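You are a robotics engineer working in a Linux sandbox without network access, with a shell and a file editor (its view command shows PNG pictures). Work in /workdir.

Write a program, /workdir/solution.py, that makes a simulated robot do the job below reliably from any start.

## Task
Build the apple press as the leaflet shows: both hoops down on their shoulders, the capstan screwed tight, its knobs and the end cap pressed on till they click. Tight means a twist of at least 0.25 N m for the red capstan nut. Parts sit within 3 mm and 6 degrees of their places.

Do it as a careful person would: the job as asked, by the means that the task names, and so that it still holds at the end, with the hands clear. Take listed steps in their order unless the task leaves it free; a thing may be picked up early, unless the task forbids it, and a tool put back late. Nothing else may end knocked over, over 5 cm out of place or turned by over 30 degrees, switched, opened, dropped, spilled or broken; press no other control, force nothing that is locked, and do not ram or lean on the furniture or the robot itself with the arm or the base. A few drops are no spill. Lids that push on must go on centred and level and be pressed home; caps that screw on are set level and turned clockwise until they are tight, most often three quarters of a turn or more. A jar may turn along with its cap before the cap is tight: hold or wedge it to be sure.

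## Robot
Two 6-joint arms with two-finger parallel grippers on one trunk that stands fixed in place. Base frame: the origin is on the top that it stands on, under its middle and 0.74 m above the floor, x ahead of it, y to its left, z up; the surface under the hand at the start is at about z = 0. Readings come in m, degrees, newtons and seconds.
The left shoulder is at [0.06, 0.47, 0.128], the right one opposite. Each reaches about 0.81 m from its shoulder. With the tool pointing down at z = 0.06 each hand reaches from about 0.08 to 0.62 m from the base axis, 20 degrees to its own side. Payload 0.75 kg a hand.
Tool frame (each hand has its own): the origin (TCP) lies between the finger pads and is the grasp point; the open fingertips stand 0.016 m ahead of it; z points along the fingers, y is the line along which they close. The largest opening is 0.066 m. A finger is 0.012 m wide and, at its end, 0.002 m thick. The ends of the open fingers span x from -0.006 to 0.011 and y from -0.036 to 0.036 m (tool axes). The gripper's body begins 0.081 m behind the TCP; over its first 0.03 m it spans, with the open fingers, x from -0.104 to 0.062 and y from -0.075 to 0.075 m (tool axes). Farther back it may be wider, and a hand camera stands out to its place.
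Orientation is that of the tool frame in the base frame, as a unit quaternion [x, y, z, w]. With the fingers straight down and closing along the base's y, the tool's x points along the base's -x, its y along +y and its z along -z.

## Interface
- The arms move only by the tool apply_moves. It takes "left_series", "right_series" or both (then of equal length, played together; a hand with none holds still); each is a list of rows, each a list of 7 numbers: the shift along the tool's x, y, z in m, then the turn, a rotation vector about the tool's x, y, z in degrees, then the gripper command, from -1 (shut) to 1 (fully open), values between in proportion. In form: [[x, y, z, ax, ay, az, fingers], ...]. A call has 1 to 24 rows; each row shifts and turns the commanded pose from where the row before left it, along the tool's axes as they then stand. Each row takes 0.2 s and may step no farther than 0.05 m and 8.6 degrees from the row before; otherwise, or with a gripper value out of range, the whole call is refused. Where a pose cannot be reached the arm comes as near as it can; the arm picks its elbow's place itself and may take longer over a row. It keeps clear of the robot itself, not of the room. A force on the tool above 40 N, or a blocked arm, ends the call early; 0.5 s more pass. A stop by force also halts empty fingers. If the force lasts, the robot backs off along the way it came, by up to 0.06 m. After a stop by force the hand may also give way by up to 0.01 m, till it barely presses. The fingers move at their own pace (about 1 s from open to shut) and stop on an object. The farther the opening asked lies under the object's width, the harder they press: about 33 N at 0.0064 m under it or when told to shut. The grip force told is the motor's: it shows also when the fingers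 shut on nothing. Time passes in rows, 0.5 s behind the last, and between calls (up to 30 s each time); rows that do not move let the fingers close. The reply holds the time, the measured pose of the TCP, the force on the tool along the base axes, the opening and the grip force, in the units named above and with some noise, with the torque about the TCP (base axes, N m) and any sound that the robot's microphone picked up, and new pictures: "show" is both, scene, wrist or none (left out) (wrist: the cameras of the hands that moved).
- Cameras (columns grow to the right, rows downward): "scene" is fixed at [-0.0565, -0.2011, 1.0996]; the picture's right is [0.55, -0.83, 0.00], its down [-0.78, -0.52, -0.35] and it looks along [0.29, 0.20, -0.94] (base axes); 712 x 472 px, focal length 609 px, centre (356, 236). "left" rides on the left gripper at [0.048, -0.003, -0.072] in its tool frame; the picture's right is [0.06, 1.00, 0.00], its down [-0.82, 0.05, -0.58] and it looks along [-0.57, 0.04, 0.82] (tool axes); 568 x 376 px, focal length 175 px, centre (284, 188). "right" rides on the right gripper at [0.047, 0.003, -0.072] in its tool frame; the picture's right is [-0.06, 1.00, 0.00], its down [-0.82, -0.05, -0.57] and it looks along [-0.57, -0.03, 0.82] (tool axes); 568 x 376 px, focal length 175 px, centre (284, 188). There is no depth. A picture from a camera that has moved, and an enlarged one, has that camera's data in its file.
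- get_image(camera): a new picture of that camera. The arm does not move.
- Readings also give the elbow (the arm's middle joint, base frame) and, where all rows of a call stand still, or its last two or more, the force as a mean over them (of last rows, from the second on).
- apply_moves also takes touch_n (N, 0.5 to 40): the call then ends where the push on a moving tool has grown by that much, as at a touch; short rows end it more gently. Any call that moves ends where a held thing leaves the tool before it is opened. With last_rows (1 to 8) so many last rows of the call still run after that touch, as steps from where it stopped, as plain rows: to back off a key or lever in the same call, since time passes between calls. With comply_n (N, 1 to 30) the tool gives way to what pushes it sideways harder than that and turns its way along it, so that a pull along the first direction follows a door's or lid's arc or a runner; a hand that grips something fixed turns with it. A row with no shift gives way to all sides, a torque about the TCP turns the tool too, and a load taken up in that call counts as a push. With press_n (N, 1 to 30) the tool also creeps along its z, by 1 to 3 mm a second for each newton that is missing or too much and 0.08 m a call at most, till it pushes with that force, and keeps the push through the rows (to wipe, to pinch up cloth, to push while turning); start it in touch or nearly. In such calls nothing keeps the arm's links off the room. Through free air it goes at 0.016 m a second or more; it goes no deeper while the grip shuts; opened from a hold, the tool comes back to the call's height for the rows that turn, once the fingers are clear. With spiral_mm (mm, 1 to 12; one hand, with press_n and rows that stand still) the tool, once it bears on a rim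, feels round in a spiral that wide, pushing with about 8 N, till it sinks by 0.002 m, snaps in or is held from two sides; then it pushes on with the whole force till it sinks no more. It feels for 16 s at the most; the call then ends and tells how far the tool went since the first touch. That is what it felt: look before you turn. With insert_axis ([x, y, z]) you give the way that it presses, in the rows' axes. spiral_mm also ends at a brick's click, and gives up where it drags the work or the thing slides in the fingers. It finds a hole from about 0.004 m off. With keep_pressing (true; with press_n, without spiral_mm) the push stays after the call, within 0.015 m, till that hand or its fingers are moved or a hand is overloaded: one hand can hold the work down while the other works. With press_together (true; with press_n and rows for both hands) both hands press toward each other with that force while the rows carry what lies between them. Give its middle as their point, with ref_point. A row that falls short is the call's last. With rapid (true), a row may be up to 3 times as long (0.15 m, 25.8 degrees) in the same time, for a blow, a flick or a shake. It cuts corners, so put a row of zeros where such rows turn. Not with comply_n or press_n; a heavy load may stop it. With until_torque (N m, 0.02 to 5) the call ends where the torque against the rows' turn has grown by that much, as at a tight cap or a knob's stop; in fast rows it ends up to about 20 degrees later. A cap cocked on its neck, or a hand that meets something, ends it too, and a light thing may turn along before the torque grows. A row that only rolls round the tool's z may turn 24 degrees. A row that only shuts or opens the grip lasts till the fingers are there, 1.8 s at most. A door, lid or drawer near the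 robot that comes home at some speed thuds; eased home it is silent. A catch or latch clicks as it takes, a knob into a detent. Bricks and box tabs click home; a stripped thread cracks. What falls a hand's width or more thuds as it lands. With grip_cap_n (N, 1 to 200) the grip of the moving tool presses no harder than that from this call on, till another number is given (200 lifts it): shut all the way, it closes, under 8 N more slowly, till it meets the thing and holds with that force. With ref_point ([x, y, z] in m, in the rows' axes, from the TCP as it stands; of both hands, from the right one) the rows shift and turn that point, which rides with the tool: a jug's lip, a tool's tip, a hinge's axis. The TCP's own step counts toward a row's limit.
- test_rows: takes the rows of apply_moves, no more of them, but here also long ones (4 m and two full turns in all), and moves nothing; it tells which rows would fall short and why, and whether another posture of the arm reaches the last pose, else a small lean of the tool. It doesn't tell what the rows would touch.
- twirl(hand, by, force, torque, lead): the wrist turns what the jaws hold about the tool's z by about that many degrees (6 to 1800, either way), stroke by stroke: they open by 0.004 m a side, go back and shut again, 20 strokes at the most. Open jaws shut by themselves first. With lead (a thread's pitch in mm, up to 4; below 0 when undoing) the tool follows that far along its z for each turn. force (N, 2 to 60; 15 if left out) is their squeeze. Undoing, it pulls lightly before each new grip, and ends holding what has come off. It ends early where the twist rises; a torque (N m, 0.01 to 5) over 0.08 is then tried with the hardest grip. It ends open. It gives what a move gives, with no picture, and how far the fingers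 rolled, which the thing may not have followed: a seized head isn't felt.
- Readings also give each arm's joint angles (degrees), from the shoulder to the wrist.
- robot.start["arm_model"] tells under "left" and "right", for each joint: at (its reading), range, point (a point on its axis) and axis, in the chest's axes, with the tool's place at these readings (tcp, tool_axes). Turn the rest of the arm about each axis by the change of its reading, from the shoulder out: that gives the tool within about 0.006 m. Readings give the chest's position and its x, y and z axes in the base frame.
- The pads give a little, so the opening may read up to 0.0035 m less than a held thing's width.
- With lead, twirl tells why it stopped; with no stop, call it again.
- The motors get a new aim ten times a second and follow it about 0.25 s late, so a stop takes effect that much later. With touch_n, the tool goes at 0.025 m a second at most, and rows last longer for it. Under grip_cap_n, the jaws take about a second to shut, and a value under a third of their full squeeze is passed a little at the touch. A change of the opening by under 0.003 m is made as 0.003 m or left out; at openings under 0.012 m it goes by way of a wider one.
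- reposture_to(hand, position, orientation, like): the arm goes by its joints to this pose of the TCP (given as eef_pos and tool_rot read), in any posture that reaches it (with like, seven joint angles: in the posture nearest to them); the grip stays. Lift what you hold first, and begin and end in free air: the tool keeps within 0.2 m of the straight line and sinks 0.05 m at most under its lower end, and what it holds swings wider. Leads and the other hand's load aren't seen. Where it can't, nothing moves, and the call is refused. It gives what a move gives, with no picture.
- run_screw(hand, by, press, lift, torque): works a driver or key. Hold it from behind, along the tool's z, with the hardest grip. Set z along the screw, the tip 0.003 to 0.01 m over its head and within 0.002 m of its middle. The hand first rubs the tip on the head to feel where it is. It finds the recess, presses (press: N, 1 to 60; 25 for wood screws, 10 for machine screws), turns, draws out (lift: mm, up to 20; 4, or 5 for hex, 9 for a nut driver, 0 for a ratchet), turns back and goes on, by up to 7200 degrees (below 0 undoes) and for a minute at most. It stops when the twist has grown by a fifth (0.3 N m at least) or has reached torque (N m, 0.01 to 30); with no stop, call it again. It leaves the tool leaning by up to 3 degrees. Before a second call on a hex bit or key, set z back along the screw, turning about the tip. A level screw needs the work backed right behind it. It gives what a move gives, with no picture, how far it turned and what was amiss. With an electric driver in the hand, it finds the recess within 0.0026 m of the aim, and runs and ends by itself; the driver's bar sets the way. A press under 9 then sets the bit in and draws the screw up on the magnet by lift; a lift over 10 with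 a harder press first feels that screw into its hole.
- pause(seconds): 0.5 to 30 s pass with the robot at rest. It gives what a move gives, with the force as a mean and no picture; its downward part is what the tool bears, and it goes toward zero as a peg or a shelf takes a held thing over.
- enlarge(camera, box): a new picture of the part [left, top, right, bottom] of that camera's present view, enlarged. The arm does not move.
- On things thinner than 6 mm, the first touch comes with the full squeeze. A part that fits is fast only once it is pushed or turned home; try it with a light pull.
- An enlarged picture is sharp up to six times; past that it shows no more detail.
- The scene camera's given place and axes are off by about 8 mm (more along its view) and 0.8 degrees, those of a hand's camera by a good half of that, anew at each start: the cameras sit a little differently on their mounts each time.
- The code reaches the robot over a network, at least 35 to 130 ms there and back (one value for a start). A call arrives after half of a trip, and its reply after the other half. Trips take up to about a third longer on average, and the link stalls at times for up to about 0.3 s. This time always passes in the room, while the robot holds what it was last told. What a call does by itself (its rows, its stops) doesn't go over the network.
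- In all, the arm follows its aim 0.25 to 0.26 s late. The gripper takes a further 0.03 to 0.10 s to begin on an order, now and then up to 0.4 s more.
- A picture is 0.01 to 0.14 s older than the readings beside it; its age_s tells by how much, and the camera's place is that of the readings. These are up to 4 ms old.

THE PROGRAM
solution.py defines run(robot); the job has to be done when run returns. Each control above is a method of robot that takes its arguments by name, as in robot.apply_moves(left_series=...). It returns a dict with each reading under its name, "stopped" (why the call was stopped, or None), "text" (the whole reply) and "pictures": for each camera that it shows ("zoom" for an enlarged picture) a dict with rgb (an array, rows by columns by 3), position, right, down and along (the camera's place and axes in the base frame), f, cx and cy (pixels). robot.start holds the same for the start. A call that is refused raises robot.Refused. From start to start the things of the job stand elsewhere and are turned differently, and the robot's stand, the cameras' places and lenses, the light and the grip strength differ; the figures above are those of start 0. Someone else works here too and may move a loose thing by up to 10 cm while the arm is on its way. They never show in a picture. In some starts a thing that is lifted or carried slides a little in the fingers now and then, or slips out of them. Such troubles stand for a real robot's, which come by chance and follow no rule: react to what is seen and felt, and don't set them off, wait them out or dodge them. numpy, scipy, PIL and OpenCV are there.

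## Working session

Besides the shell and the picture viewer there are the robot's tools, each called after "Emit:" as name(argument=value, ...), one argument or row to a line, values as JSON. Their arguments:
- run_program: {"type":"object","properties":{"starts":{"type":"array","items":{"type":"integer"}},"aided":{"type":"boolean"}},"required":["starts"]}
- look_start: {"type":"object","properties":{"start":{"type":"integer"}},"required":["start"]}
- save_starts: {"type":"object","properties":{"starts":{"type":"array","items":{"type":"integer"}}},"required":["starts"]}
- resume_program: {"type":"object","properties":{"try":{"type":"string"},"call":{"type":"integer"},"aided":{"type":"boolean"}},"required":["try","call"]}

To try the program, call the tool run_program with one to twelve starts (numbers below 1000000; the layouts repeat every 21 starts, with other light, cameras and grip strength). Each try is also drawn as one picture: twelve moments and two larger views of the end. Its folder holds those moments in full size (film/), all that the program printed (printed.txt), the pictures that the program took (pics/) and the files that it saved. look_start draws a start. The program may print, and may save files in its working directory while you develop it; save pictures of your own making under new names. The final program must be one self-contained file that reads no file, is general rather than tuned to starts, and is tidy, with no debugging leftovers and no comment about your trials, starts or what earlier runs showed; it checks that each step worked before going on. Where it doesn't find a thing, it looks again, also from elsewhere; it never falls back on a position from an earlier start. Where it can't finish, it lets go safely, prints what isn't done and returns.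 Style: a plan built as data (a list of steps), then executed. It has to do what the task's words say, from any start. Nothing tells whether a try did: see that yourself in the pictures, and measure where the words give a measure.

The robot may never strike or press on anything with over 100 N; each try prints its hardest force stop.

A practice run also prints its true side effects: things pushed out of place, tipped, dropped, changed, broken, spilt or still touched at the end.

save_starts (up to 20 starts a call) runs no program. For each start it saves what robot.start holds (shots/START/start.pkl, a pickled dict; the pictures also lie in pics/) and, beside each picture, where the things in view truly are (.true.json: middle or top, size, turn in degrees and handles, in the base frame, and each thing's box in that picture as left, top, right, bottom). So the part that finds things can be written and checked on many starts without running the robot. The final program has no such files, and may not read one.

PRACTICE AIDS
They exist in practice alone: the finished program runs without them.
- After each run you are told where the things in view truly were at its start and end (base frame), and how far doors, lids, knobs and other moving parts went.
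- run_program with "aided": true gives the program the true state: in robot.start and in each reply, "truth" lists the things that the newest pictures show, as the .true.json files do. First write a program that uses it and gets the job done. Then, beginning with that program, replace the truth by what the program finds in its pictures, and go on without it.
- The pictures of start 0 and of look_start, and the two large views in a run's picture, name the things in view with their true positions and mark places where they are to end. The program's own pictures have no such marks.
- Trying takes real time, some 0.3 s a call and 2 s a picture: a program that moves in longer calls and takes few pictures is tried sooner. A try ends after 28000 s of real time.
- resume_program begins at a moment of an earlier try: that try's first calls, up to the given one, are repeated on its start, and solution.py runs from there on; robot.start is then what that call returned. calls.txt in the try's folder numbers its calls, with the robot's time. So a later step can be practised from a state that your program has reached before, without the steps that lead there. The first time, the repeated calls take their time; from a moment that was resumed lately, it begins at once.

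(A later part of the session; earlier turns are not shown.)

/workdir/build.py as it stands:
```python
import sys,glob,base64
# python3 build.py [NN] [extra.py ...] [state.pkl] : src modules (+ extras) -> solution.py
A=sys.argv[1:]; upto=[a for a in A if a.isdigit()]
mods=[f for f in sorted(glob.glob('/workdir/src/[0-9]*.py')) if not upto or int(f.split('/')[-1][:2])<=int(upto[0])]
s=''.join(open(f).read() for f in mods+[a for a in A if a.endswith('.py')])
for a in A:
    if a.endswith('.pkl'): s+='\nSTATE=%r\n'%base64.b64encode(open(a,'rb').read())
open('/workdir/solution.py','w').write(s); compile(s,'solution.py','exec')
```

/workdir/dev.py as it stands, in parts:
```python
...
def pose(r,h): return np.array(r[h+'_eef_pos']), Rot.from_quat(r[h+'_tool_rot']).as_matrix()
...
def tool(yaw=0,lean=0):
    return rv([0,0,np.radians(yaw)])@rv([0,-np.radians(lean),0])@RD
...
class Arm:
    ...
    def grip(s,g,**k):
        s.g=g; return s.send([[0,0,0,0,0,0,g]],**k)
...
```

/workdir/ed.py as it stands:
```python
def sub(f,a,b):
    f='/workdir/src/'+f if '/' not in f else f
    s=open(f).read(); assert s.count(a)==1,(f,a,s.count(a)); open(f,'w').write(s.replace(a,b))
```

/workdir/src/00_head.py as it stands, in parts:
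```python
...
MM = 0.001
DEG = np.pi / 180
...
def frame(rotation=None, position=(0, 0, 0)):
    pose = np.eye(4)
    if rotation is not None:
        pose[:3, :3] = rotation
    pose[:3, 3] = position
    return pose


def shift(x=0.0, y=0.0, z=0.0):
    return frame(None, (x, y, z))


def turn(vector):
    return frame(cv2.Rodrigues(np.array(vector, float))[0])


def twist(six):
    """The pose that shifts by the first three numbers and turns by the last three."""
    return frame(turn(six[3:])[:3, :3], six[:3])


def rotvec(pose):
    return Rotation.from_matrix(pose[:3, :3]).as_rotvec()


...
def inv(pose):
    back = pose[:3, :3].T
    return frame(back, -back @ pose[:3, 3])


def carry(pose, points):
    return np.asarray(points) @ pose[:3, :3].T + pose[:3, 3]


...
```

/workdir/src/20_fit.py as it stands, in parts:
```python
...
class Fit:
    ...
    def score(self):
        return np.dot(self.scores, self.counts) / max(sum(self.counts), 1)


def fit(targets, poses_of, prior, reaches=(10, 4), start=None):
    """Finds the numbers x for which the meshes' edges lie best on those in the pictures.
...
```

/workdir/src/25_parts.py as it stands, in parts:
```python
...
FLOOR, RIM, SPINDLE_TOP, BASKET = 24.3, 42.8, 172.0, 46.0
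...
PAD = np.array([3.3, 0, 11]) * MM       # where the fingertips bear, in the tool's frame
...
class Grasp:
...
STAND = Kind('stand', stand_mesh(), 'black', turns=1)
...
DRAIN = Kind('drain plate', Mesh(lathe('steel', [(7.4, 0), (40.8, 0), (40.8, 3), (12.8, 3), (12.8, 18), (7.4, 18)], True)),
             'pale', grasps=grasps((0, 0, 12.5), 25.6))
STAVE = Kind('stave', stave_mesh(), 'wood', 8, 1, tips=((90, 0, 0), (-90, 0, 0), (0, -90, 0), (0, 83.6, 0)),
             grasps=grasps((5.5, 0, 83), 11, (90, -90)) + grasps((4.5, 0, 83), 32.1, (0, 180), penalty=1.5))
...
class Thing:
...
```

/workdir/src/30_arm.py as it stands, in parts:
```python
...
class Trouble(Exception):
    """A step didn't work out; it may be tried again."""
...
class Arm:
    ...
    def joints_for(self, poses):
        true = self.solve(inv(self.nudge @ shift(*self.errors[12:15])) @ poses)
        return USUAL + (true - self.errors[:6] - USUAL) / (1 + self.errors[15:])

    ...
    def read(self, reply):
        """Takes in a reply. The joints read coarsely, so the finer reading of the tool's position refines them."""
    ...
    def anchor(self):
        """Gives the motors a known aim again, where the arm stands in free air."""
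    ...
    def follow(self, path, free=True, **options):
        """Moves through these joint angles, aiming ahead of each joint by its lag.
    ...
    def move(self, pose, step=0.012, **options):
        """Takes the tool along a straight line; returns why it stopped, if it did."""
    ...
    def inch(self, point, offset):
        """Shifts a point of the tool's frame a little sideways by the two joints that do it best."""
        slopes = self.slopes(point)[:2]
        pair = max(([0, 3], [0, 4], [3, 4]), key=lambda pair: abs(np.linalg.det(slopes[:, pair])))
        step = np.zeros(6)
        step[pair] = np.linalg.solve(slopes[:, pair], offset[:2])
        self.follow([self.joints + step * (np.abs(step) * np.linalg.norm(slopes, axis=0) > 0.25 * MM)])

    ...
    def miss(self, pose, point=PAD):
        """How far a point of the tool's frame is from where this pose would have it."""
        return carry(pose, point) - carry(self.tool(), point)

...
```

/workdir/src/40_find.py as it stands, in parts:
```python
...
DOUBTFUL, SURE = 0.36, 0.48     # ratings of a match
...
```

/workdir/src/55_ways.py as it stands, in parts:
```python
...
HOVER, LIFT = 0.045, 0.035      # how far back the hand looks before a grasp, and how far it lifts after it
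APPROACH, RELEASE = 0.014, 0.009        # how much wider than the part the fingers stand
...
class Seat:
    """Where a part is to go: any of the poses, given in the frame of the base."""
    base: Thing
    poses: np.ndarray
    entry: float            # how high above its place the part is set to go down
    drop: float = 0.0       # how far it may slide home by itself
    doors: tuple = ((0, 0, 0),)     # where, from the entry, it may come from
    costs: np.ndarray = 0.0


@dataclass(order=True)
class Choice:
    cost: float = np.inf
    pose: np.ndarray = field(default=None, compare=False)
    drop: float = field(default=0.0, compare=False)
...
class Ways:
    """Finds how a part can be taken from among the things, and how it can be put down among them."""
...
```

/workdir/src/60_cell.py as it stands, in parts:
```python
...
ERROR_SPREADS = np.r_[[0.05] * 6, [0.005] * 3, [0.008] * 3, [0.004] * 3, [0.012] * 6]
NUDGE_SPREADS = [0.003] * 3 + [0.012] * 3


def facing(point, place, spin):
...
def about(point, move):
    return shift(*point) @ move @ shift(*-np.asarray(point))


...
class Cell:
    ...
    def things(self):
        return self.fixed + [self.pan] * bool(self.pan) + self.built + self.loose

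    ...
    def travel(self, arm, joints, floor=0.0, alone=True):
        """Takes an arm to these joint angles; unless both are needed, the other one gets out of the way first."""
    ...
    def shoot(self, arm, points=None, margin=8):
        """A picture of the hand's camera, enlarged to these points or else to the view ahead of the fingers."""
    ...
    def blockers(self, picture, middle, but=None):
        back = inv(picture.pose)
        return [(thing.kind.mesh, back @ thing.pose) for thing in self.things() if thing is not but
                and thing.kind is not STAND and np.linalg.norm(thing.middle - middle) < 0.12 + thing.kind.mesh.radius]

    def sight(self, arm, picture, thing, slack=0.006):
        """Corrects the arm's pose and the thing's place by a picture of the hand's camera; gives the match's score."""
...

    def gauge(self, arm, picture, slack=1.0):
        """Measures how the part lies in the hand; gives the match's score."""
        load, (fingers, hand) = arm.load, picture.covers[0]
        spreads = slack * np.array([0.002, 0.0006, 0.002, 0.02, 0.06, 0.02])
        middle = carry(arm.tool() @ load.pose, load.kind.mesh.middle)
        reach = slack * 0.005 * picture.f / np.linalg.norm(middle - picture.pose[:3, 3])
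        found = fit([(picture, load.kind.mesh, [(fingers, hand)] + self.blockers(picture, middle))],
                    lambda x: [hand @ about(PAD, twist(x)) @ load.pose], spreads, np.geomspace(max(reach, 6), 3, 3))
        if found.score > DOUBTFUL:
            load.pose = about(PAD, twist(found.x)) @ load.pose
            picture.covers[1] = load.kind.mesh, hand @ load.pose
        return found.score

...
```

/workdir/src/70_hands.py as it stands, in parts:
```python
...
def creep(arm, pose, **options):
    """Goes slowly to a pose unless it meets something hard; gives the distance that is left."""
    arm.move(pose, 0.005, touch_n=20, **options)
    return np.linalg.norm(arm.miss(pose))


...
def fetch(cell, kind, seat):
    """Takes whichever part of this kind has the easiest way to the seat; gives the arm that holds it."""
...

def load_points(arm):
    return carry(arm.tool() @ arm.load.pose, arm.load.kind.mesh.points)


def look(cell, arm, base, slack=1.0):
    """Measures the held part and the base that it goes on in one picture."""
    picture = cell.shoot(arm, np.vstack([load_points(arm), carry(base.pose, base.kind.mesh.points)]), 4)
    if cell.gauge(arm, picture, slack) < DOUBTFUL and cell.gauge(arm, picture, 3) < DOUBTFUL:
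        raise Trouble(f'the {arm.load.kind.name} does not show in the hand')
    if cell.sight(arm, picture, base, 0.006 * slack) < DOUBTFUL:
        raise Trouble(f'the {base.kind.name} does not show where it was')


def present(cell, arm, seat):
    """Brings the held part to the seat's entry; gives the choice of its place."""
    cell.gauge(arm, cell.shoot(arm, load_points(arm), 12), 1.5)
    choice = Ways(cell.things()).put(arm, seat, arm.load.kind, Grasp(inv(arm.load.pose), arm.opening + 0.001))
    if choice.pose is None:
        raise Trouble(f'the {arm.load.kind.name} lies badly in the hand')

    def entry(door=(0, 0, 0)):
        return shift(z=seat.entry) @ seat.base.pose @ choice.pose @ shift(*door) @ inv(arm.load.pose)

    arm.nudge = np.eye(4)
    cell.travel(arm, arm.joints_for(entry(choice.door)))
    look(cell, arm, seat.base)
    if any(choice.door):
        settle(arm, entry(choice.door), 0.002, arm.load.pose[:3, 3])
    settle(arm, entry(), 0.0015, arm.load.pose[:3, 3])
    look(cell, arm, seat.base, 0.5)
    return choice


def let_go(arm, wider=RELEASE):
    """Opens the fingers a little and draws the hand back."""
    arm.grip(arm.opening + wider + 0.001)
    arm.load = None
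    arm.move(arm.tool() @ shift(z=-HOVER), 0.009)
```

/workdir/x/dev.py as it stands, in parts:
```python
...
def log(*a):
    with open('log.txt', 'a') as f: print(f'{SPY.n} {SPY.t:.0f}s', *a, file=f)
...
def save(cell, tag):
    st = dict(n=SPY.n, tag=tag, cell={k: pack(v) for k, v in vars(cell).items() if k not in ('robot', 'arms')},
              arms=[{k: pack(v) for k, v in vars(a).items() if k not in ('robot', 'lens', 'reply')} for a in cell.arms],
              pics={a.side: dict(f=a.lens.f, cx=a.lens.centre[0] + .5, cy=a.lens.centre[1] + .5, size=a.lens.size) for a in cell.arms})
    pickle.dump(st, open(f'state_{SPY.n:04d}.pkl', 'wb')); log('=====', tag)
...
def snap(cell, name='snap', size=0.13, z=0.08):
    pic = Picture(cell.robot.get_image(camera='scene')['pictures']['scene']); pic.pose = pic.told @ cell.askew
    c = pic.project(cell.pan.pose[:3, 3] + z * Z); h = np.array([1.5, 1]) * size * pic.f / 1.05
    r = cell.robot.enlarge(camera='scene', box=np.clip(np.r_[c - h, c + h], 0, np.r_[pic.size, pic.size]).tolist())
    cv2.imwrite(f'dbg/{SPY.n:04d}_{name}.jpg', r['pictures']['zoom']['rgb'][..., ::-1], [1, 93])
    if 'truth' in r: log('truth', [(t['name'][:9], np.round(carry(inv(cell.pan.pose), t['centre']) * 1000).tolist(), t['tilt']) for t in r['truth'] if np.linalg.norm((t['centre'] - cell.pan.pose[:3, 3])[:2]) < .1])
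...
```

Emit:
resume_program(
  try="017_start0",
  call=155,
  aided=true,
)

```text
start 0: the program ran to its end; ended at 363 s after 101 calls; force stops 0; side effects: ap stave2 is still touched; picture: runs/018_start0/film.png
truly, at the start (base frame, m): red press pan middle [0.336, -0.022, 0.086], turned -89.0 degrees; oak stave middle [0.291, 0.377, 0.049], turned -13.0 degrees; oak stave middle [0.496, 0.286, 0.049], turned 32.0 degrees; oak stave middle [0.088, 0.23, 0.049], turned -15.0 degrees; oak stave middle [0.067, 0.296, 0.049], turned -106.0 degrees; oak stave middle [0.506, 0.059, 0.049], turned -46.0 degrees; oak stave middle [0.443, 0.221, 0.049], turned 20.0 degrees; oak stave middle [0.437, 0.367, 0.049], turned -173.0 degrees; oak stave middle [0.089, 0.177, 0.049], turned 21.0 degrees; steel drain plate middle [0.392, -0.188, 0.009], turned -73.0 degrees; black hoop middle [0.193, -0.344, 0.009], turned -8.0 degrees; silver hoop middle [0.601, 0.279, 0.007], turned 1.0 degrees; wooden press plate middle [0.164, 0.034, 0.014], turned -90.0 degrees; round beech block middle [0.399, 0.153, 0.014], turned -130.0 degrees; round beech block middle [0.52, 0.153, 0.014], turned 174.0 degrees; brass thrust washer middle [0.316, -0.403, 0.005], turned -103.0 degrees
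truly, at the end (base frame, m): red press pan middle [0.336, -0.022, 0.086], turned -89.0 degrees; oak stave middle [0.291, 0.377, 0.049], turned -13.0 degrees; oak stave middle [0.496, 0.286, 0.049], turned 32.0 degrees; oak stave middle [0.348, -0.081, 0.099], turned -178.0 degrees; oak stave middle [0.067, 0.296, 0.049], turned -106.0 degrees; oak stave middle [0.506, 0.059, 0.049], turned -46.0 degrees; oak stave middle [0.443, 0.221, 0.049], turned 20.0 degrees; oak stave middle [0.437, 0.367, 0.049], turned -173.0 degrees; oak stave middle [0.387, -0.061, 0.075], turned -134.0 degrees; steel drain plate middle [0.347, -0.023, 0.035], turned -46.0 degrees; black hoop middle [0.193, -0.344, 0.009], turned -8.0 degrees; silver hoop middle [0.601, 0.279, 0.007], turned 1.0 degrees; wooden press plate middle [0.164, 0.034, 0.014], turned -90.0 degrees; round beech block middle [0.399, 0.153, 0.014], turned -130.0 degrees; round beech block middle [0.52, 0.153, 0.014], turned 174.0 degrees; brass thrust washer middle [0.316, -0.403, 0.005], turned -103.0 degrees
```

```bash
cd /workdir && grep -E 'trial|over|touched|swept|truth|gauge' runs/018_start0/log.txt | sed -e "s/('red press', [^)]*), //; s/, ('oak stave', \[39[^)]*)//; s/, ('steel dra.*//" | cut -c1-200
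```

```text
156 245s gauge stave 0.79 [ 0.48  0.06 -0.68][ 0.27 -0.09 -0.22]
159 258s gauge stave 0.70 [-0.04 -0.02 -0.04][ 0.19 -0.01  0.2 ]
163 264s gauge stave 0.68 [-0.07 -0.07 -0.51][ 0.34 -1.48  0.45]
163 264s --- trial 1 0 0
165 266s gauge stave 0.70 [-0.03  0.   -0.05][ 0.17 -0.1   0.17]
166 267s over [-1.04 -1.4  26.54] [-3.04  4.39  0.4 ]
167 269s touched [-0.42 -0.74 15.15] [-2.93  4.25  0.32]
168 270s swept (0.6, 0.6, 0) [-0.64  0.07 17.33] [-2.72  4.1   0.55]
169 271s swept (1.2, 1.2, 0) [ 1.11  2.94 18.44] [-2.03  3.83  0.28]
170 273s swept (1.2, 1.2, -1.5) [ 0.4   2.27 18.54] [-2.62  3.6   0.65]
171 274s swept (1.2, 1.2, -3) [ 0.4  -0.88 18.74] [-3.94  3.02  1.14]
173 274s truth [('oak stave', [-0.0, -59.0, 91.0], 7)
175 277s --- trial 1 -1.5 -1.5
177 278s gauge stave 0.68 [-0.1  -0.02  0.  ][ 0.34 -1.86  0.05]
178 280s over [-1.44 -2.26 25.89] [-2.9   4.85 -0.39]
179 281s touched [-0.3  -2.03 18.65] [-2.74  4.61 -0.69]
180 282s swept (0.6, 0.6, 0) [-0.66 -0.21 19.78] [-2.35  4.62 -0.57]
181 284s swept (1.2, 1.2, 0) [-0.38  3.52 19.19] [-1.68  4.35 -0.4 ]
182 285s swept (1.2, 1.2, -1.5) [-0.23  1.75 17.63] [-2.44  4.06 -0.29]
183 286s swept (1.2, 1.2, -3) [-0.62  1.51 12.52] [-3.33  3.95 -0.28]
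185 286s truth [('oak stave', [3.0, -59.0, 85.0], 7)
187 290s --- trial 1 1.5 1.5
189 291s gauge stave 0.65 [ 0.01 -0.02 -0.12][ 0.05 -1.57  0.01]
189 291s over [ 0.24  0.12 22.52] [-3.1   4.98  0.34]
190 292s touched [ 0.77  0.48 18.18] [-2.98  4.84  0.13]
191 294s swept (0.6, 0.6, 0) [ 0.81  3.27 20.36] [-2.43  4.49  0.34]
192 295s swept (1.2, 1.2, 0) [ 1.53  7.02 24.38] [-2.02  3.95  0.59]
193 296s swept (1.2, 1.2, -1.5) [ 1.54  3.9  22.83] [-2.82  3.79  0.71]
194 298s swept (1.2, 1.2, -3) [ 3.25 -0.68 19.35] [-4.19  3.43  0.83]
196 298s truth [('oak stave', [2.0, -60.0, 90.0], 9)
198 301s --- trial -1 -1.5 1.5
200 303s gauge stave 0.68 [-0.01 -0.01 -0.14][ 0.29 -3.02  0.13]
201 305s over [-1.98  2.62 21.55] [ 2.92  5.14 -0.27]
202 306s touched [-2.02  5.09 19.16] [ 3.7   5.09 -0.61]
203 307s swept (0.6, 0.6, 0) [-0.49  2.39 19.09] [ 3.08  4.66 -0.57]
204 308s swept (1.2, 1.2, 0) [ 1.11 -1.74 18.96] [ 2.44  4.25 -0.51]
205 309s swept (1.2, 1.2, -1.5) [ 1.52 -2.08 18.95] [ 2.19  4.05 -0.46]
206 311s swept (1.2, 1.2, -3) [ 1.42 -2.69 18.71] [ 1.36  3.66 -0.22]
208 311s truth [('oak stave', [-7.0, -60.0, 92.0], 6)
210 314s --- trial -1 1.5 -1.5
212 315s gauge stave 0.62 [0.12 0.02 0.04][ 0.24 -2.08  0.03]
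213 317s over [ 1.67  0.08 26.94] [ 2.96  4.62 -0.29]
214 318s touched [ 0.89  1.47 19.51] [ 3.45  4.72 -0.41]
215 320s swept (0.6, 0.6, 0) [ 1.43  0.22 19.49] [ 3.17  4.3  -0.24]
216 321s swept (1.2, 1.2, 0) [ 2.14 -1.74 19.56] [ 2.64  3.99 -0.13]
217 322s swept (1.2, 1.2, -1.5) [ 3.56 -3.77 19.76] [ 2.1   3.58 -0.26]
218 323s swept (1.2, 1.2, -3) [ 3.09 -6.06 19.72] [ 0.89  3.12 -0.05]
220 323s truth [('oak stave', [-8.0, -61.0, 92.0], 6)
222 327s --- trial 1 -1.5 1.5
224 328s gauge stave 0.70 [ 0.27  0.05 -0.11][ 0.67 -1.12  0.36]
225 330s over [-1.49  1.27 21.66] [-2.85  5.06 -0.19]
226 331s touched [-1.87  1.39 19.06] [-2.86  5.13 -0.28]
227 332s swept (0.6, 0.6, 0) [-1.16  4.94 19.3 ] [-1.86  4.73 -0.17]
228 334s swept (1.2, 1.2, 0) [-1.89  5.82 20.51] [-1.6   4.83 -0.08]
229 335s swept (1.2, 1.2, -1.5) [-0.63  4.67 19.67] [-2.29  4.27 -0.22]
230 336s swept (1.2, 1.2, -3) [ 0.26 -0.3  19.62] [-3.71  3.63  0.17]
232 336s truth [('oak stave', [2.0, -60.0, 93.0], 7)
234 340s --- trial -1 0 0
236 341s gauge stave 0.69 [ 0.26  0.05 -0.07][ 0.41 -1.23  0.15]
237 343s over [-2.64  1.69 23.89] [ 3.01  5.29 -0.14]
238 344s touched [-1.3   2.21 18.85] [ 3.24  5.36 -0.5 ]
239 345s swept (0.6, 0.6, 0) [-0.53  2.58 18.9 ] [ 3.63  5.34 -0.61]
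240 347s swept (1.2, 1.2, 0) [ 0.91 -3.54 12.56] [ 2.25  4.9  -0.47]
242 347s truth [('oak stave', [-4.0, -61.0, 86.0], 8)
244 350s --- trial 1 -3 -3
246 352s gauge stave 0.66 [ 0.43  0.08 -0.35][0.34 0.8  0.09]
247 354s over [-3.22 -4.77 25.31] [-3.11  4.99 -0.13]
248 355s touched [-2.51 -4.36 18.48] [-2.97  4.73 -0.27]
249 356s swept (0.6, 0.6, 0) [-2.31 -1.39 19.25] [-2.37  4.6  -0.2 ]
250 357s swept (1.2, 1.2, 0) [-3.2   2.34 19.92] [-2.08  4.51  0.03]
251 359s swept (1.2, 1.2, -1.5) [-3.07 -0.74 21.99] [-2.83  4.01  0.54]
252 360s swept (1.2, 1.2, -3) [-0.41 -4.87 18.74] [-3.91  3.55  0.23]
254 360s truth [('oak stave', [-1.0, -58.0, 92.0], 5)
```

```bash
cd /workdir && cat > x/e4.py <<'E'

def pocket(pan,k): return Seat(pan,np.array([turn(k*45*DEG*Z)@shift(BASKET*MM,0,FLOOR*MM)]),0.028,0.008,((0,0,0),(0.035,0,0.005),(0,0,0.085)))
def look(cell, arm, base, slack=1.0):
    picture = cell.shoot(arm, np.vstack([load_points(arm), carry(base.pose, base.kind.mesh.points)]), 4)
    cell.sight(arm, picture, base, 0.006 * slack)
def experiment(cell):
    arm=[a for a in cell.arms if a.load][0]; seat=pocket(cell.pan,6 if arm.side=='left' else 7)
    ch=present(cell,arm,seat); foot=np.array([.0095,0,0]); mouth=(RIM-FLOOR)*MM
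    P=lambda: seat.base.pose@ch.pose
    point=lambda: carry(arm.load.pose,foot)
    err=lambda: (carry(inv(P())@arm.tool(),point())-foot)/MM
    tilt=lambda: rotvec(inv(P())@arm.tool()@arm.load.pose)/DEG
    for mode,ex,ey in [('k',0,0)]*5+[('k',-1.5,-1.5),('k',1.5,1.5),('k',-1.5,1.5),('k',1.5,-1.5),('k',0,-2),('k',0,2),('b',1.5,1.5),('b',-1.5,-1.5)]:
        at=lambda h,x=0,y=0: P()@shift(ex*MM+x,ey*MM+y,h)@inv(arm.load.pose)
        log('--- trial',mode,ex,ey)
        arm.move(at(mouth+0.003),0.005); look(cell,arm,seat.base,0.4)
        for _ in range(2):
            if np.linalg.norm(arm.miss(at(0),point())[:2])>0.0006: arm.inch(point(),arm.miss(at(0),point()))
        log('over',err(),tilt())
        off=arm.miss(at(mouth-0.0025),point()); arm.move(shift(*off*[.3,.3,1])@arm.tool(),0.003,free=False); log('touched',err(),tilt())
        if mode=='k':
            t=np.linspace(0,1,23)[1:]; r=0.003*np.minimum(t*1.3,(1-t)*8); a=t*2*np.pi*2.7
            arm.follow(arm.joints_for(np.array([at(mouth-0.002-0.003*u,q*np.cos(b),q*np.sin(b)) for u,q,b in zip(t,r,a)])),free=False); log('swept',err(),tilt())
        else:
            d=arm.tool()[:3,:3].T@-Z
            arm.read(cell.robot.apply_moves(**{arm.side+'_series':[[0,0,0,0,0,0,-1]]*2},press_n=3,spiral_mm=4,insert_axis=d.tolist())); log('swept',err(),tilt())
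            arm.aim=arm.joints+arm.lag.at(arm.joints,0); arm.adrift=True
        snap(cell)
        arm.move(shift(z=(24-err()[2])*MM)@arm.tool(),0.005)
        if arm.adrift: arm.move(shift(z=0.015)@arm.tool()); arm.anchor()
E
python3 build.py x/dev.py x/e4.py runs/017_start0/state_0155.pkl
```

```text
(no output)
```

Emit:
resume_program(
  try="017_start0",
  call=155,
  aided=true,
)

```text
start 0: the program ran to its end; ended at 456 s after 124 calls; force stops 0; side effects: ap stave2 is still touched; picture: runs/019_start0/film.png
truly, at the start (base frame, m): red press pan middle [0.336, -0.022, 0.086], turned -89.0 degrees; oak stave middle [0.291, 0.377, 0.049], turned -13.0 degrees; oak stave middle [0.496, 0.286, 0.049], turned 32.0 degrees; oak stave middle [0.088, 0.23, 0.049], turned -15.0 degrees; oak stave middle [0.067, 0.296, 0.049], turned -106.0 degrees; oak stave middle [0.506, 0.059, 0.049], turned -46.0 degrees; oak stave middle [0.443, 0.221, 0.049], turned 20.0 degrees; oak stave middle [0.437, 0.367, 0.049], turned -173.0 degrees; oak stave middle [0.089, 0.177, 0.049], turned 21.0 degrees; steel drain plate middle [0.392, -0.188, 0.009], turned -73.0 degrees; black hoop middle [0.193, -0.344, 0.009], turned -8.0 degrees; silver hoop middle [0.601, 0.279, 0.007], turned 1.0 degrees; wooden press plate middle [0.164, 0.034, 0.014], turned -90.0 degrees; round beech block middle [0.399, 0.153, 0.014], turned -130.0 degrees; round beech block middle [0.52, 0.153, 0.014], turned 174.0 degrees; brass thrust washer middle [0.316, -0.403, 0.005], turned -103.0 degrees
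truly, at the end (base frame, m): red press pan middle [0.336, -0.022, 0.086], turned -90.0 degrees; oak stave middle [0.291, 0.377, 0.049], turned -13.0 degrees; oak stave middle [0.496, 0.286, 0.049], turned 32.0 degrees; oak stave middle [0.344, -0.076, 0.103], turned 180.0 degrees; oak stave middle [0.067, 0.296, 0.049], turned -106.0 degrees; oak stave middle [0.506, 0.059, 0.049], turned -46.0 degrees; oak stave middle [0.443, 0.221, 0.049], turned 20.0 degrees; oak stave middle [0.437, 0.367, 0.049], turned -173.0 degrees; oak stave middle [0.387, -0.059, 0.075], turned -135.0 degrees; steel drain plate middle [0.346, -0.022, 0.035], turned -47.0 degrees; black hoop middle [0.193, -0.344, 0.009], turned -8.0 degrees; silver hoop middle [0.601, 0.279, 0.007], turned 1.0 degrees; wooden press plate middle [0.164, 0.034, 0.014], turned -90.0 degrees; round beech block middle [0.399, 0.153, 0.014], turned -130.0 degrees; round beech block middle [0.52, 0.153, 0.014], turned 174.0 degrees; brass thrust washer middle [0.316, -0.403, 0.005], turned -103.0 degrees
```

```bash
cd /workdir && grep -E 'trial|over|touched|swept|truth|gauge|spiral' runs/019_start0/log.txt | sed -e "s/('red press', [^)]*), //; s/, ('oak stave', \[39[^)]*)//; s/, ('steel dra.*//" | cut -c1-400
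```

```text
156 245s gauge stave 0.79 [ 0.48  0.06 -0.68][ 0.27 -0.09 -0.22]
166 268s --- trial k 0 0
170 273s over [-2.09  0.16 19.4 ] [0.01 0.19 0.27]
171 274s touched [-0.04  0.36 18.15] [ 0.19 -0.01 -0.02]
172 279s swept [-0.04 -0.42 12.25] [-0.02 -0.13 -0.14]
174 279s truth [('oak stave', [-1.0, -56.0, 85.0], 1)
175 281s --- trial k 0 0
178 284s over [ 0.48 -0.15 21.37] [ 0.12  0.   -0.19]
179 286s touched [ 1.44  0.25 15.09] [ 0.3  -0.17 -0.46]
180 291s swept [ 0.18 -0.84 11.92] [ 0.03 -0.    0.  ]
182 291s truth [('oak stave', [-1.0, -56.0, 84.0], 1)
183 293s --- trial k 0 0
185 294s over [ 0.3  -0.44 22.2 ] [ 0.08 -0.02  0.15]
186 296s touched [-0.46 -1.05 11.92] [0.09 0.42 0.06]
187 301s swept [ 0.   -1.14 12.84] [-0.22 -0.27 -0.02]
189 301s truth [('oak stave', [-1.0, -56.0, 85.0], 1)
190 303s --- trial k 0 0
192 304s over [-0.56 -0.1  22.17] [0.03 0.   0.14]
193 306s touched [ 0.37 -0.65 16.26] [-0.09 -0.06 -0.06]
194 311s swept [-0.09 -0.66 12.13] [-0.05  0.05 -0.14]
196 311s truth [('oak stave', [-1.0, -56.0, 84.0], 1)
197 313s --- trial k 0 0
201 318s over [ 0.18 -1.01 23.02] [ 0.2  -0.07  0.03]
202 319s touched [ 0.1  -0.72 14.47] [ 0.07  0.14 -0.44]
203 324s swept [ 0.21 -0.61 12.46] [-0.16 -0.09  0.04]
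205 324s truth [('oak stave', [-1.0, -56.0, 85.0], 1)
206 326s --- trial k -1.5 -1.5
209 329s over [-1.2  -2.   20.04] [ 0.05  0.19 -0.32]
210 330s touched [-0.4  -1.13 18.04] [ 0.11  0.09 -0.48]
211 335s swept [-0.23 -1.6  13.39] [-0.09 -0.11  0.12]
213 335s truth [('oak stave', [-1.0, -56.0, 86.0], 1)
214 338s --- trial k 1.5 1.5
218 342s over [ 0.57  1.88 21.59] [ 0.1   0.17 -0.12]
219 343s touched [ 1.55  2.11 19.14] [ 0.22 -0.01 -0.25]
220 348s swept [ 1.92  2.62 19.1 ] [ 0.4  -0.28  0.19]
222 348s truth [('oak stave', [2.0, -57.0, 91.0], 1)
223 350s --- trial k -1.5 1.5
226 353s over [-2.    1.7  21.08] [-0.12  0.14 -0.01]
227 355s touched [-0.25  2.84 19.17] [ 0.39 -0.2  -0.24]
228 360s swept [-0.26  0.64 13.71] [-0.1  -0.15  0.01]
230 360s truth [('oak stave', [-0.0, -56.0, 86.0], 1)
231 362s --- trial k 1.5 -1.5
235 366s over [ 0.47 -2.14 25.23] [0.17 0.13 0.28]
236 368s touched [ 1.58 -0.15 19.21] [ 0.94  0.35 -0.08]
237 373s swept [ 0.24  0.39 14.09] [ 0.14  0.11 -0.09]
239 373s truth [('oak stave', [-0.0, -56.0, 86.0], 1)
240 375s --- trial k 0 -2
244 379s over [ 0.02 -2.05 22.87] [ 0.02 -0.05  0.18]
245 381s touched [ 1.21 -1.88 19.28] [ 0.12 -0.19 -0.07]
246 386s swept [ 0.58 -0.38 19.13] [ 0.28 -0.46  0.37]
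248 386s truth [('oak stave', [-2.0, -56.0, 91.0], 1)
249 387s --- trial k 0 2
253 392s over [ 0.19  1.84 23.1 ] [-0.01 -0.03 -0.08]
254 393s touched [ 0.75  1.8  17.43] [-0.06  0.02 -0.36]
255 398s swept [-0.27  1.49 13.69] [-0.03 -0.13 -0.03]
257 398s truth [('oak stave', [-0.0, -55.0, 86.0], 1)
258 400s --- trial b 1.5 1.5
261 404s over [ 1.3   1.26 19.62] [ 0.09  0.17 -0.14]
262 405s touched [ 0.91  1.75 16.89] [ 0.2   0.36 -0.3 ]
263 423s   apply l n=2 {'press_n': 3, 'spiral_mm': 4, 'insert_axis': [-0.767, 0.012, 0.642]} p=[341.4 -55.  104.2] F=[-0.23 -0.68  4.79] T=[-0.05 -0.05  0.09] o=9.9 the left tool went since the first touch: [-0.004, 0.0029, -0.0012]
263 423s swept [-0.41 -1.26  2.04] [ 1.07 -0.75 -1.06]
265 423s truth [('oak stave', [-2.0, -55.0, 75.0], 2)
268 428s --- trial b -1.5 -1.5
272 433s over [-1.66 -0.75 25.6 ] [0.01 0.05 0.67]
273 434s touched [-0.74 -0.46 18.68] [ 0.12 -0.33  0.86]
274 452s   apply l n=2 {'press_n': 3, 'spiral_mm': 4, 'insert_axis': [-0.766, 0.0, 0.643]} p=[330.6 -54.9 114.7] F=[-0.5  -2.18  4.96] T=[-0.11 -0.11 -0.03] o=9.6 the left tool went since the first touch: [-0.0107, 0.0005, -0.0047]
274 452s swept [-0.91 -8.5  13.22] [ 2.05 -0.26 -0.4 ]
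276 452s truth [('oak stave', [-5.0, -55.0, 88.0], 13), ('oak stave', [38.0, -39.0, 75.0], 0)
```

```bash
cd /workdir
python3 - <<'E'
from ed import sub
sub('55_ways.py','''    base: Thing
    poses: np.ndarray
    entry: float            # how high above its place the part is set to go down
    drop: float = 0.0       # how far it may slide home by itself
    doors: tuple = ((0, 0, 0),)     # where, from the entry, it may come from
    costs: np.ndarray = 0.0
''','''    base: Thing
    poses: np.ndarray
    mouth: float            # how high above its place the part begins to go in
    drop: float = 0.0       # how far it may slide home by itself
    clear: float = 0.01     # how far above the mouth it is lined up
    doors: tuple = ((0, 0, 0),)     # where, from there, it may come from
    costs: np.ndarray = 0.0

    @property
    def entry(self):
        return self.mouth + self.clear
''')
sub('60_cell.py','''    def gauge(self, arm, picture, slack=1.0):
        """Measures how the part lies in the hand; gives the match's score."""
        load, (fingers, hand) = arm.load, picture.covers[0]
        spreads = slack * np.array([0.002, 0.0006, 0.002, 0.02, 0.06, 0.02])
        middle = carry(arm.tool() @ load.pose, load.kind.mesh.middle)
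        reach = slack * 0.005 * picture.f / np.linalg.norm(middle - picture.pose[:3, 3])
        found = fit([(picture, load.kind.mesh, [(fingers, hand)] + self.blockers(picture, middle))],
                    lambda x: [hand @ about(PAD, twist(x)) @ load.pose], spreads, np.geomspace(max(reach, 6), 3, 3))
        if found.score > DOUBTFUL:
''','''    def gauge(self, arm, picture, slacks=(1.0, 3.0)):
        """Measures how the part lies in the hand; a wider slack counts only if it fits clearly better. Gives the score."""
        load, (fingers, hand) = arm.load, picture.covers[0]
        middle = carry(arm.tool() @ load.pose, load.kind.mesh.middle)
        scale, found = picture.f / np.linalg.norm(middle - picture.pose[:3, 3]), None
        for slack in slacks:
            wider = fit([(picture, load.kind.mesh, [(fingers, hand)] + self.blockers(picture, middle))],
                        lambda x: [hand @ about(PAD, twist(x)) @ load.pose], slack * GRIP_SPREADS,
                        np.geomspace(max(slack * 0.005 * scale, 3), 3, 3))
            if found is None or wider.score > found.score + 0.09:
                found = wider
        if found.score > DOUBTFUL:
''')
sub('60_cell.py','''NUDGE_SPREADS = [0.003] * 3 + [0.012] * 3
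''','''NUDGE_SPREADS = [0.003] * 3 + [0.012] * 3
GRIP_SPREADS = np.array([0.002, 0.0006, 0.002, 0.02, 0.06, 0.02])
''')
s=open('src/70_hands.py').read()
s=s[:s.index('def load_points(arm):')]+'''def load_points(arm):
    return carry(arm.tool() @ arm.load.pose, arm.load.kind.mesh.points)


class Placing:
    """Takes the part that a hand holds to its seat."""

    def __init__(self, cell, arm, seat):
        self.cell, self.arm, self.seat, self.kind = cell, arm, seat, arm.load.kind
        cell.gauge(arm, cell.shoot(arm, load_points(arm), 12), (1.5, 4))
        self.choice = Ways(cell.things()).put(arm, seat, self.kind, Grasp(inv(arm.load.pose), arm.opening + 0.001))
        if self.choice.pose is None:
            raise Trouble(f'the {self.kind.name} lies badly in the hand')
        self.foot = self.kind.mesh.middle * [1, 1, 0]

    @property
    def place(self):
        return self.seat.base.pose @ self.choice.pose

    @property
    def point(self):
        """The middle of the part's foot in the tool's frame."""
        return carry(self.arm.load.pose, self.foot)

    def tool_at(self, height, x=0.0, y=0.0):
        return self.place @ shift(x, y, height) @ inv(self.arm.load.pose)

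    def offset(self):
        """Where the part's foot is, seen from its place."""
        return carry(inv(self.place) @ self.arm.tool(), self.point) - self.foot

    def look(self, slack, grip_slacks):
        """Measures the held part and the base that it goes on in one picture."""
        cell, arm, base = self.cell, self.arm, self.seat.base
        picture = cell.shoot(arm, np.vstack([load_points(arm), carry(base.pose, base.kind.mesh.points)]), 4)
        if cell.gauge(arm, picture, grip_slacks) < DOUBTFUL:
            raise Trouble(f'the {self.kind.name} does not show in the hand')
        if base.kind.mesh is not STAND.mesh and cell.sight(arm, picture, base, slack) < DOUBTFUL:
            raise Trouble(f'the {base.kind.name} does not show where it was')

    def line_up(self, height, tolerance, x=0.0, y=0.0):
        """Brings the foot to this height over its place."""
        arm, goal = self.arm, self.tool_at(height, x, y)
        for attempt in range(4):
            off = arm.miss(goal, self.point)
            if attempt == 0 or abs(off[2]) > 0.0012 + tolerance or np.hypot(*off[:2]) > 0.004:
                if arm.move(goal, 0.008):
                    raise Trouble(f'the {self.kind.name} met something on its way')
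            elif np.hypot(*off[:2]) > tolerance:
                arm.inch(self.point, off)

    def present(self):
        """Brings the part by way of its door to just above the seat's mouth."""
        x, y, z = self.choice.door
        self.arm.nudge = np.eye(4)
        self.cell.travel(self.arm, self.arm.joints_for(self.tool_at(self.seat.entry + z, x, y)))
        self.look(0.006, (0.5, 2))
        if any(self.choice.door):
            self.line_up(self.seat.entry + z, 0.004, x, y)
        self.line_up(self.seat.entry, 0.002)

    def feel_in(self, depth=0.0055):
        """Sets the part lightly on the mouth and, unless it goes in at once, feels round; tells whether it is in."""
        arm, mouth = self.arm, self.seat.mouth
        self.line_up(mouth + 0.0035, 0.0006)
        arm.move(shift(*arm.miss(self.tool_at(mouth - 0.0025), self.point) * [0.3, 0.3, 1]) @ arm.tool(), 0.003, free=False)
        if self.offset()[2] > mouth - 0.004:
            shares = np.linspace(0, 1, 23)[1:]
            spiral = 0.003 * np.minimum(1.3 * shares, 8 * (1 - shares)) * np.exp(17j * shares)
            heights = mouth - 0.002 - (depth - 0.002) * shares
            arm.follow(arm.joints_for(np.array([self.tool_at(h, s.real, s.imag) for h, s in zip(heights, spiral)])), free=False)
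        return self.offset()[2] < mouth - depth / 2

    def enter(self):
        for attempt in range(6):
            if attempt % 2 == 0:
                self.present()
            self.look(0.003, (0.1, 1.5))
            if self.feel_in():
                return
            self.arm.move(shift(z=self.seat.entry - self.offset()[2]) @ self.arm.tool(), 0.005)
        raise Trouble(f'the {self.kind.name} did not go in')

    def lower(self):
        """Lowers the part as far as the hand has room."""
        if self.offset()[2] > self.choice.drop + 0.003:
            creep(self.arm, self.tool_at(self.choice.drop + 0.001), free=False)

    def let_go(self):
        """Opens the fingers a little and draws the hand back."""
        arm = self.arm
        arm.grip(arm.opening + RELEASE + 0.001)
        arm.load = None
        arm.move(arm.tool() @ shift(z=-HOVER), 0.009)
'''
open('src/70_hands.py','w').write(s)
E
cat > src/80_plan.py <<'E'


# ---------------------------------------------------------------- the job

POCKETS = np.array([turn(k * 45 * DEG * Z) @ shift(BASKET * MM, 0, FLOOR * MM) for k in range(8)])


def pocket(pan, pose):
    return Seat(pan, pose[None], (RIM - FLOOR) * MM, 0.008, doors=((0, 0, 0), (0.035, 0, 0.005), (0, 0, 0.085)))


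def hardest_pocket(cell, kind):
    """The empty pocket that would be hardest to get at once all the others are filled."""
    staves = [Thing(STAVE, cell.pan.pose @ pose) for pose in POCKETS]
    filled = [thing for thing in cell.built if thing.kind is STAVE]
    ways, costs = Ways([thing for thing in cell.things() if thing not in filled] + staves), {}
    for k, stave in enumerate(staves):
        if all(np.linalg.norm(stave.middle - thing.middle) > 0.02 for thing in filled):
            costs[k] = np.inf
            for arm, grasp in sorted(itertools.product(cell.arms, STAVE.grasps), key=lambda pair: pair[1].penalty):
                put = ways.put(arm, pocket(cell.pan, POCKETS[k]), STAVE, grasp, costs[k] - grasp.penalty, stave)
                costs[k] = min(costs[k], put.cost + grasp.penalty)
    return pocket(cell.pan, POCKETS[max(costs, key=costs.get)])


def on_axis(height, mouth, drop):
    """A seat round the spindle; the heights of the part's place and of the mouth, and its greatest drop, are in mm."""
    def seat(cell, kind):
        return Seat(cell.pan, shift(z=height * MM) @ kind.twins, (mouth - height) * MM, drop * MM)
    return seat
E
cat > x/e5.py <<'E'

for _n in ('line_up','feel_in','lower'):
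    def _w(f,n):
        def g(s,*a,**k):
            r=f(s,*a,**k); log(n,r,s.offset()/MM,'tilt',rotvec(inv(s.place)@s.arm.tool()@s.arm.load.pose)/DEG,'drop',s.choice.drop,s.choice.door); return r
        return g
    setattr(Placing,_n,_w(getattr(Placing,_n),_n))
def experiment(cell):
    for kind,where in ([(DRAIN,on_axis(25,SPINDLE_TOP,90))]+[(STAVE,hardest_pocket)]*8)[len(cell.built):]:
        for attempt in range(3):
            try:
                seat=where(cell,kind); arm=fetch(cell,kind,seat); save(cell,'has '+kind.name)
                p=Placing(cell,arm,seat); p.enter(); p.lower(); p.let_go(); cell.built.append(Thing(kind,p.place)); snap(cell); save(cell,kind.name+' in'); break
            except Trouble as e:
                log('TROUBLE',e); print(e)
                if not any(a.load and a.opening<0.001 for a in cell.arms): raise
                for a in cell.arms: a.load=None
        else: return
E
python3 - <<'E'
import re
s=open('/workdir/x/dev.py').read()
open('/workdir/x/dev.py','w').write(s)
E
python3 build.py x/dev.py x/e5.py
```

```text
(no output)
```

Emit:
run_program(
  starts=[0,2,3,5],
  aided=true,
)

```text
start 0: the program ran to its end; ended at 449 s after 258 calls; force stops 0; side effects: none; picture: runs/020_start0/film.png
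truly, at the start (base frame, m): red press pan middle [0.336, -0.022, 0.086], turned -89.0 degrees; oak stave middle [0.291, 0.377, 0.049], turned -13.0 degrees; oak stave middle [0.496, 0.286, 0.049], turned 32.0 degrees; oak stave middle [0.088, 0.23, 0.049], turned -15.0 degrees; oak stave middle [0.067, 0.296, 0.049], turned -106.0 degrees; oak stave middle [0.506, 0.059, 0.049], turned -46.0 degrees; oak stave middle [0.443, 0.221, 0.049], turned 20.0 degrees; oak stave middle [0.437, 0.367, 0.049], turned -173.0 degrees; oak stave middle [0.089, 0.177, 0.049], turned 21.0 degrees; steel drain plate middle [0.392, -0.188, 0.009], turned -73.0 degrees; black hoop middle [0.193, -0.344, 0.009], turned -8.0 degrees; silver hoop middle [0.601, 0.279, 0.007], turned 1.0 degrees; wooden press plate middle [0.164, 0.034, 0.014], turned -90.0 degrees; round beech block middle [0.399, 0.153, 0.014], turned -130.0 degrees; round beech block middle [0.52, 0.153, 0.014], turned 174.0 degrees; brass thrust washer middle [0.316, -0.403, 0.005], turned -103.0 degrees
truly, at the end (base frame, m): red press pan middle [0.336, -0.022, 0.086], turned -89.0 degrees; oak stave middle [0.403, -0.021, 0.075], turned -89.0 degrees; oak stave middle [0.496, 0.286, 0.049], turned 32.0 degrees; oak stave middle [0.308, -0.061, 0.075], turned 136.0 degrees; oak stave middle [0.346, 0.034, 0.075], turned 1.0 degrees; oak stave middle [0.443, 0.221, 0.049], turned 20.0 degrees; oak stave middle [0.292, -0.023, 0.075], turned 91.0 degrees; oak stave middle [0.347, -0.078, 0.075], turned -179.0 degrees; steel drain plate middle [0.347, -0.022, 0.035], turned -48.0 degrees; black hoop middle [0.193, -0.344, 0.009], turned -8.0 degrees; silver hoop middle [0.601, 0.279, 0.007], turned 1.0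 degrees; wooden press plate middle [0.164, 0.034, 0.014], turned -90.0 degrees; round beech block middle [0.399, 0.153, 0.014], turned -130.0 degrees; round beech block middle [0.52, 0.153, 0.014], turned 174.0 degrees; brass thrust washer middle [0.316, -0.403, 0.005], turned -103.0 degrees; red capstan nut middle [0.458, -0.323, 0.016], turned -74.0 degrees
no stave was found that a hand can bring
EXC Trouble('no stave was found that a hand can bring')

start 2: the program ran to its end; ended at 239 s after 176 calls; force stops 0; side effects: none; picture: runs/020_start2/film.png
truly, at the start (base frame, m): red press pan middle [0.345, 0.06, 0.086], turned -90.0 degrees; oak stave middle [0.341, 0.466, 0.049], turned -132.0 degrees; oak stave middle [0.423, 0.41, 0.049], turned 31.0 degrees; oak stave middle [0.522, 0.177, 0.049], turned -155.0 degrees; oak stave middle [0.191, 0.078, 0.049], turned -27.0 degrees; oak stave middle [0.061, 0.222, 0.049], turned 118.0 degrees; oak stave middle [0.09, 0.0, 0.049], turned 117.0 degrees; oak stave middle [0.357, 0.342, 0.049], turned -179.0 degrees; steel drain plate middle [0.217, -0.116, 0.009], turned -72.0 degrees; black hoop middle [0.307, -0.354, 0.009], turned -143.0 degrees; silver hoop middle [0.46, 0.279, 0.007], turned 83.0 degrees; wooden press plate middle [0.375, -0.191, 0.014], turned 109.0 degrees; round beech block middle [0.141, 0.177, 0.014], turned 33.0 degrees; round beech block middle [0.517, 0.002, 0.014], turned -174.0 degrees; brass thrust washer middle [0.333, -0.073, 0.005], turned -32.0 degrees; red capstan nut middle [0.491, -0.287, 0.016], turned 73.0 degrees
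truly, at the end (base frame, m): red press pan middle [0.326, 0.092, 0.086], turned -125.0 degrees; oak stave middle [0.341, 0.466, 0.049], turned -132.0 degrees; oak stave middle [0.423, 0.41, 0.049], turned 31.0 degrees; oak stave middle [0.522, 0.177, 0.049], turned -155.0 degrees; oak stave middle [0.061, 0.222, 0.049], turned 118.0 degrees; oak stave middle [0.218, 0.498, 0.049], turned 41.0 degrees; oak stave middle [0.09, 0.0, 0.049], turned 117.0 degrees; oak stave middle [0.357, 0.342, 0.049], turned -179.0 degrees; steel drain plate middle [0.217, -0.116, 0.009], turned -72.0 degrees; black hoop middle [0.307, -0.354, 0.009], turned -143.0 degrees; silver hoop middle [0.46, 0.279, 0.007], turned 83.0 degrees; wooden press plate middle [0.375, -0.191, 0.014], turned 109.0 degrees; round beech block middle [0.141, 0.177, 0.014], turned 33.0 degrees; round beech block middle [0.517, 0.002, 0.014], turned -174.0 degrees; brass thrust washer middle [0.333, -0.073, 0.005], turned -32.0 degrees; red capstan nut middle [0.491, -0.287, 0.016], turned 73.0 degrees
the drain plate was never where it had been seen
EXC Trouble('the drain plate was never where it had been seen')

start 3: the program ran to its end; ended at 533 s after 312 calls; force stops 0; side effects: none; picture: runs/020_start3/film.png
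truly, at the start (base frame, m): red press pan middle [0.353, 0.02, 0.086], turned -87.0 degrees; oak stave middle [0.449, 0.16, 0.049], turned -39.0 degrees; oak stave middle [0.206, 0.086, 0.049], turned 49.0 degrees; oak stave middle [0.134, 0.113, 0.049], turned -152.0 degrees; oak stave middle [0.141, -0.143, 0.049], turned -85.0 degrees; oak stave middle [0.498, 0.203, 0.049], turned 85.0 degrees; oak stave middle [0.46, 0.26, 0.049], turned -93.0 degrees; oak stave middle [0.069, 0.149, 0.049], turned 82.0 degrees; oak stave middle [0.404, 0.27, 0.049], turned -77.0 degrees; steel drain plate middle [0.113, -0.017, 0.009], turned 20.0 degrees; black hoop middle [0.213, -0.32, 0.009], turned 162.0 degrees; silver hoop middle [0.445, 0.399, 0.007], turned -40.0 degrees; wooden press plate middle [0.435, -0.139, 0.014], turned -85.0 degrees; round beech block middle [0.37, 0.165, 0.014], turned -81.0 degrees; round beech block middle [0.504, 0.043, 0.014], turned -82.0 degrees; brass thrust washer middle [0.142, -0.2, 0.005], turned 88.0 degrees
truly, at the end (base frame, m): red press pan middle [0.353, 0.02, 0.086], turned -87.0 degrees; oak stave middle [0.449, 0.16, 0.049], turned -39.0 degrees; oak stave middle [0.307, 0.018, 0.075], turned 93.0 degrees; oak stave middle [0.365, -0.034, 0.075], turned -177.0 degrees; oak stave middle [0.361, 0.076, 0.075], turned 3.0 degrees; oak stave middle [0.326, -0.02, 0.075], turned 138.0 degrees; oak stave middle [0.4, 0.062, 0.075], turned -42.0 degrees; oak stave middle [0.322, 0.058, 0.075], turned 48.0 degrees; oak stave middle [0.418, 0.023, 0.075], turned -87.0 degrees; steel drain plate middle [0.363, 0.02, 0.035], turned 50.0 degrees; black hoop middle [0.213, -0.32, 0.009], turned 162.0 degrees; silver hoop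 middle [0.445, 0.399, 0.007], turned -40.0 degrees; wooden press plate middle [0.435, -0.139, 0.014], turned -85.0 degrees; round beech block middle [0.37, 0.165, 0.014], turned -81.0 degrees; round beech block middle [0.504, 0.043, 0.014], turned -82.0 degrees; brass thrust washer middle [0.142, -0.2, 0.005], turned 88.0 degrees
no stave was found that a hand can bring
EXC Trouble('no stave was found that a hand can bring')

start 5: the program ran to its end; ended at 354 s after 225 calls; force stops 0; side effects: none; picture: runs/020_start5/film.png
truly, at the start (base frame, m): red press pan middle [0.351, 0.061, 0.086], turned -91.0 degrees; oak stave middle [0.458, 0.472, 0.049], turned 52.0 degrees; oak stave middle [0.219, 0.27, 0.057], turned -90.0 degrees; oak stave middle [0.133, 0.265, 0.049], turned -114.0 degrees; oak stave middle [0.268, 0.495, 0.049], turned -50.0 degrees; oak stave middle [0.415, 0.219, 0.049], turned -7.0 degrees; oak stave middle [0.36, 0.201, 0.049], turned -160.0 degrees; oak stave middle [0.349, 0.485, 0.049], turned 44.0 degrees; steel drain plate middle [0.136, -0.069, 0.009], turned -33.0 degrees; black hoop middle [0.226, -0.354, 0.009], turned -92.0 degrees; silver hoop middle [0.428, 0.347, 0.007], turned -92.0 degrees; wooden press plate middle [0.27, -0.166, 0.014], turned 86.0 degrees; round beech block middle [0.033, 0.305, 0.014], turned 45.0 degrees; round beech block middle [0.495, 0.161, 0.014], turned -94.0 degrees; brass thrust washer middle [0.478, -0.119, 0.005], turned -126.0 degrees; red capstan nut middle [0.501, -0.22, 0.016], turned -109.0 degrees
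truly, at the end (base frame, m): red press pan middle [0.351, 0.061, 0.086], turned -91.0 degrees; oak stave middle [0.458, 0.472, 0.049], turned 52.0 degrees; oak stave middle [0.219, 0.27, 0.057], turned -90.0 degrees; oak stave middle [0.133, 0.265, 0.049], turned -114.0 degrees; oak stave middle [0.268, 0.495, 0.049], turned -50.0 degrees; oak stave middle [0.415, 0.219, 0.049], turned -7.0 degrees; oak stave middle [0.36, 0.201, 0.049], turned -160.0 degrees; oak stave middle [0.349, 0.485, 0.049], turned 44.0 degrees; steel drain plate middle [0.136, -0.069, 0.009], turned -33.0 degrees; black hoop middle [0.226, -0.354, 0.009], turned -92.0 degrees; silver hoop middle [0.428, 0.347, 0.007], turned -92.0 degrees; wooden press plate middle [0.27, -0.166, 0.014], turned 86.0 degrees; round beech block middle [0.033, 0.305, 0.014], turned 45.0 degrees; round beech block middle [0.495, 0.161, 0.014], turned -94.0 degrees; brass thrust washer middle [0.478, -0.119, 0.005], turned -126.0 degrees; red capstan nut middle [0.501, -0.22, 0.016], turned -109.0 degrees
the drain plate was never where it had been seen
EXC Trouble('the drain plate was never where it had been seen')
```

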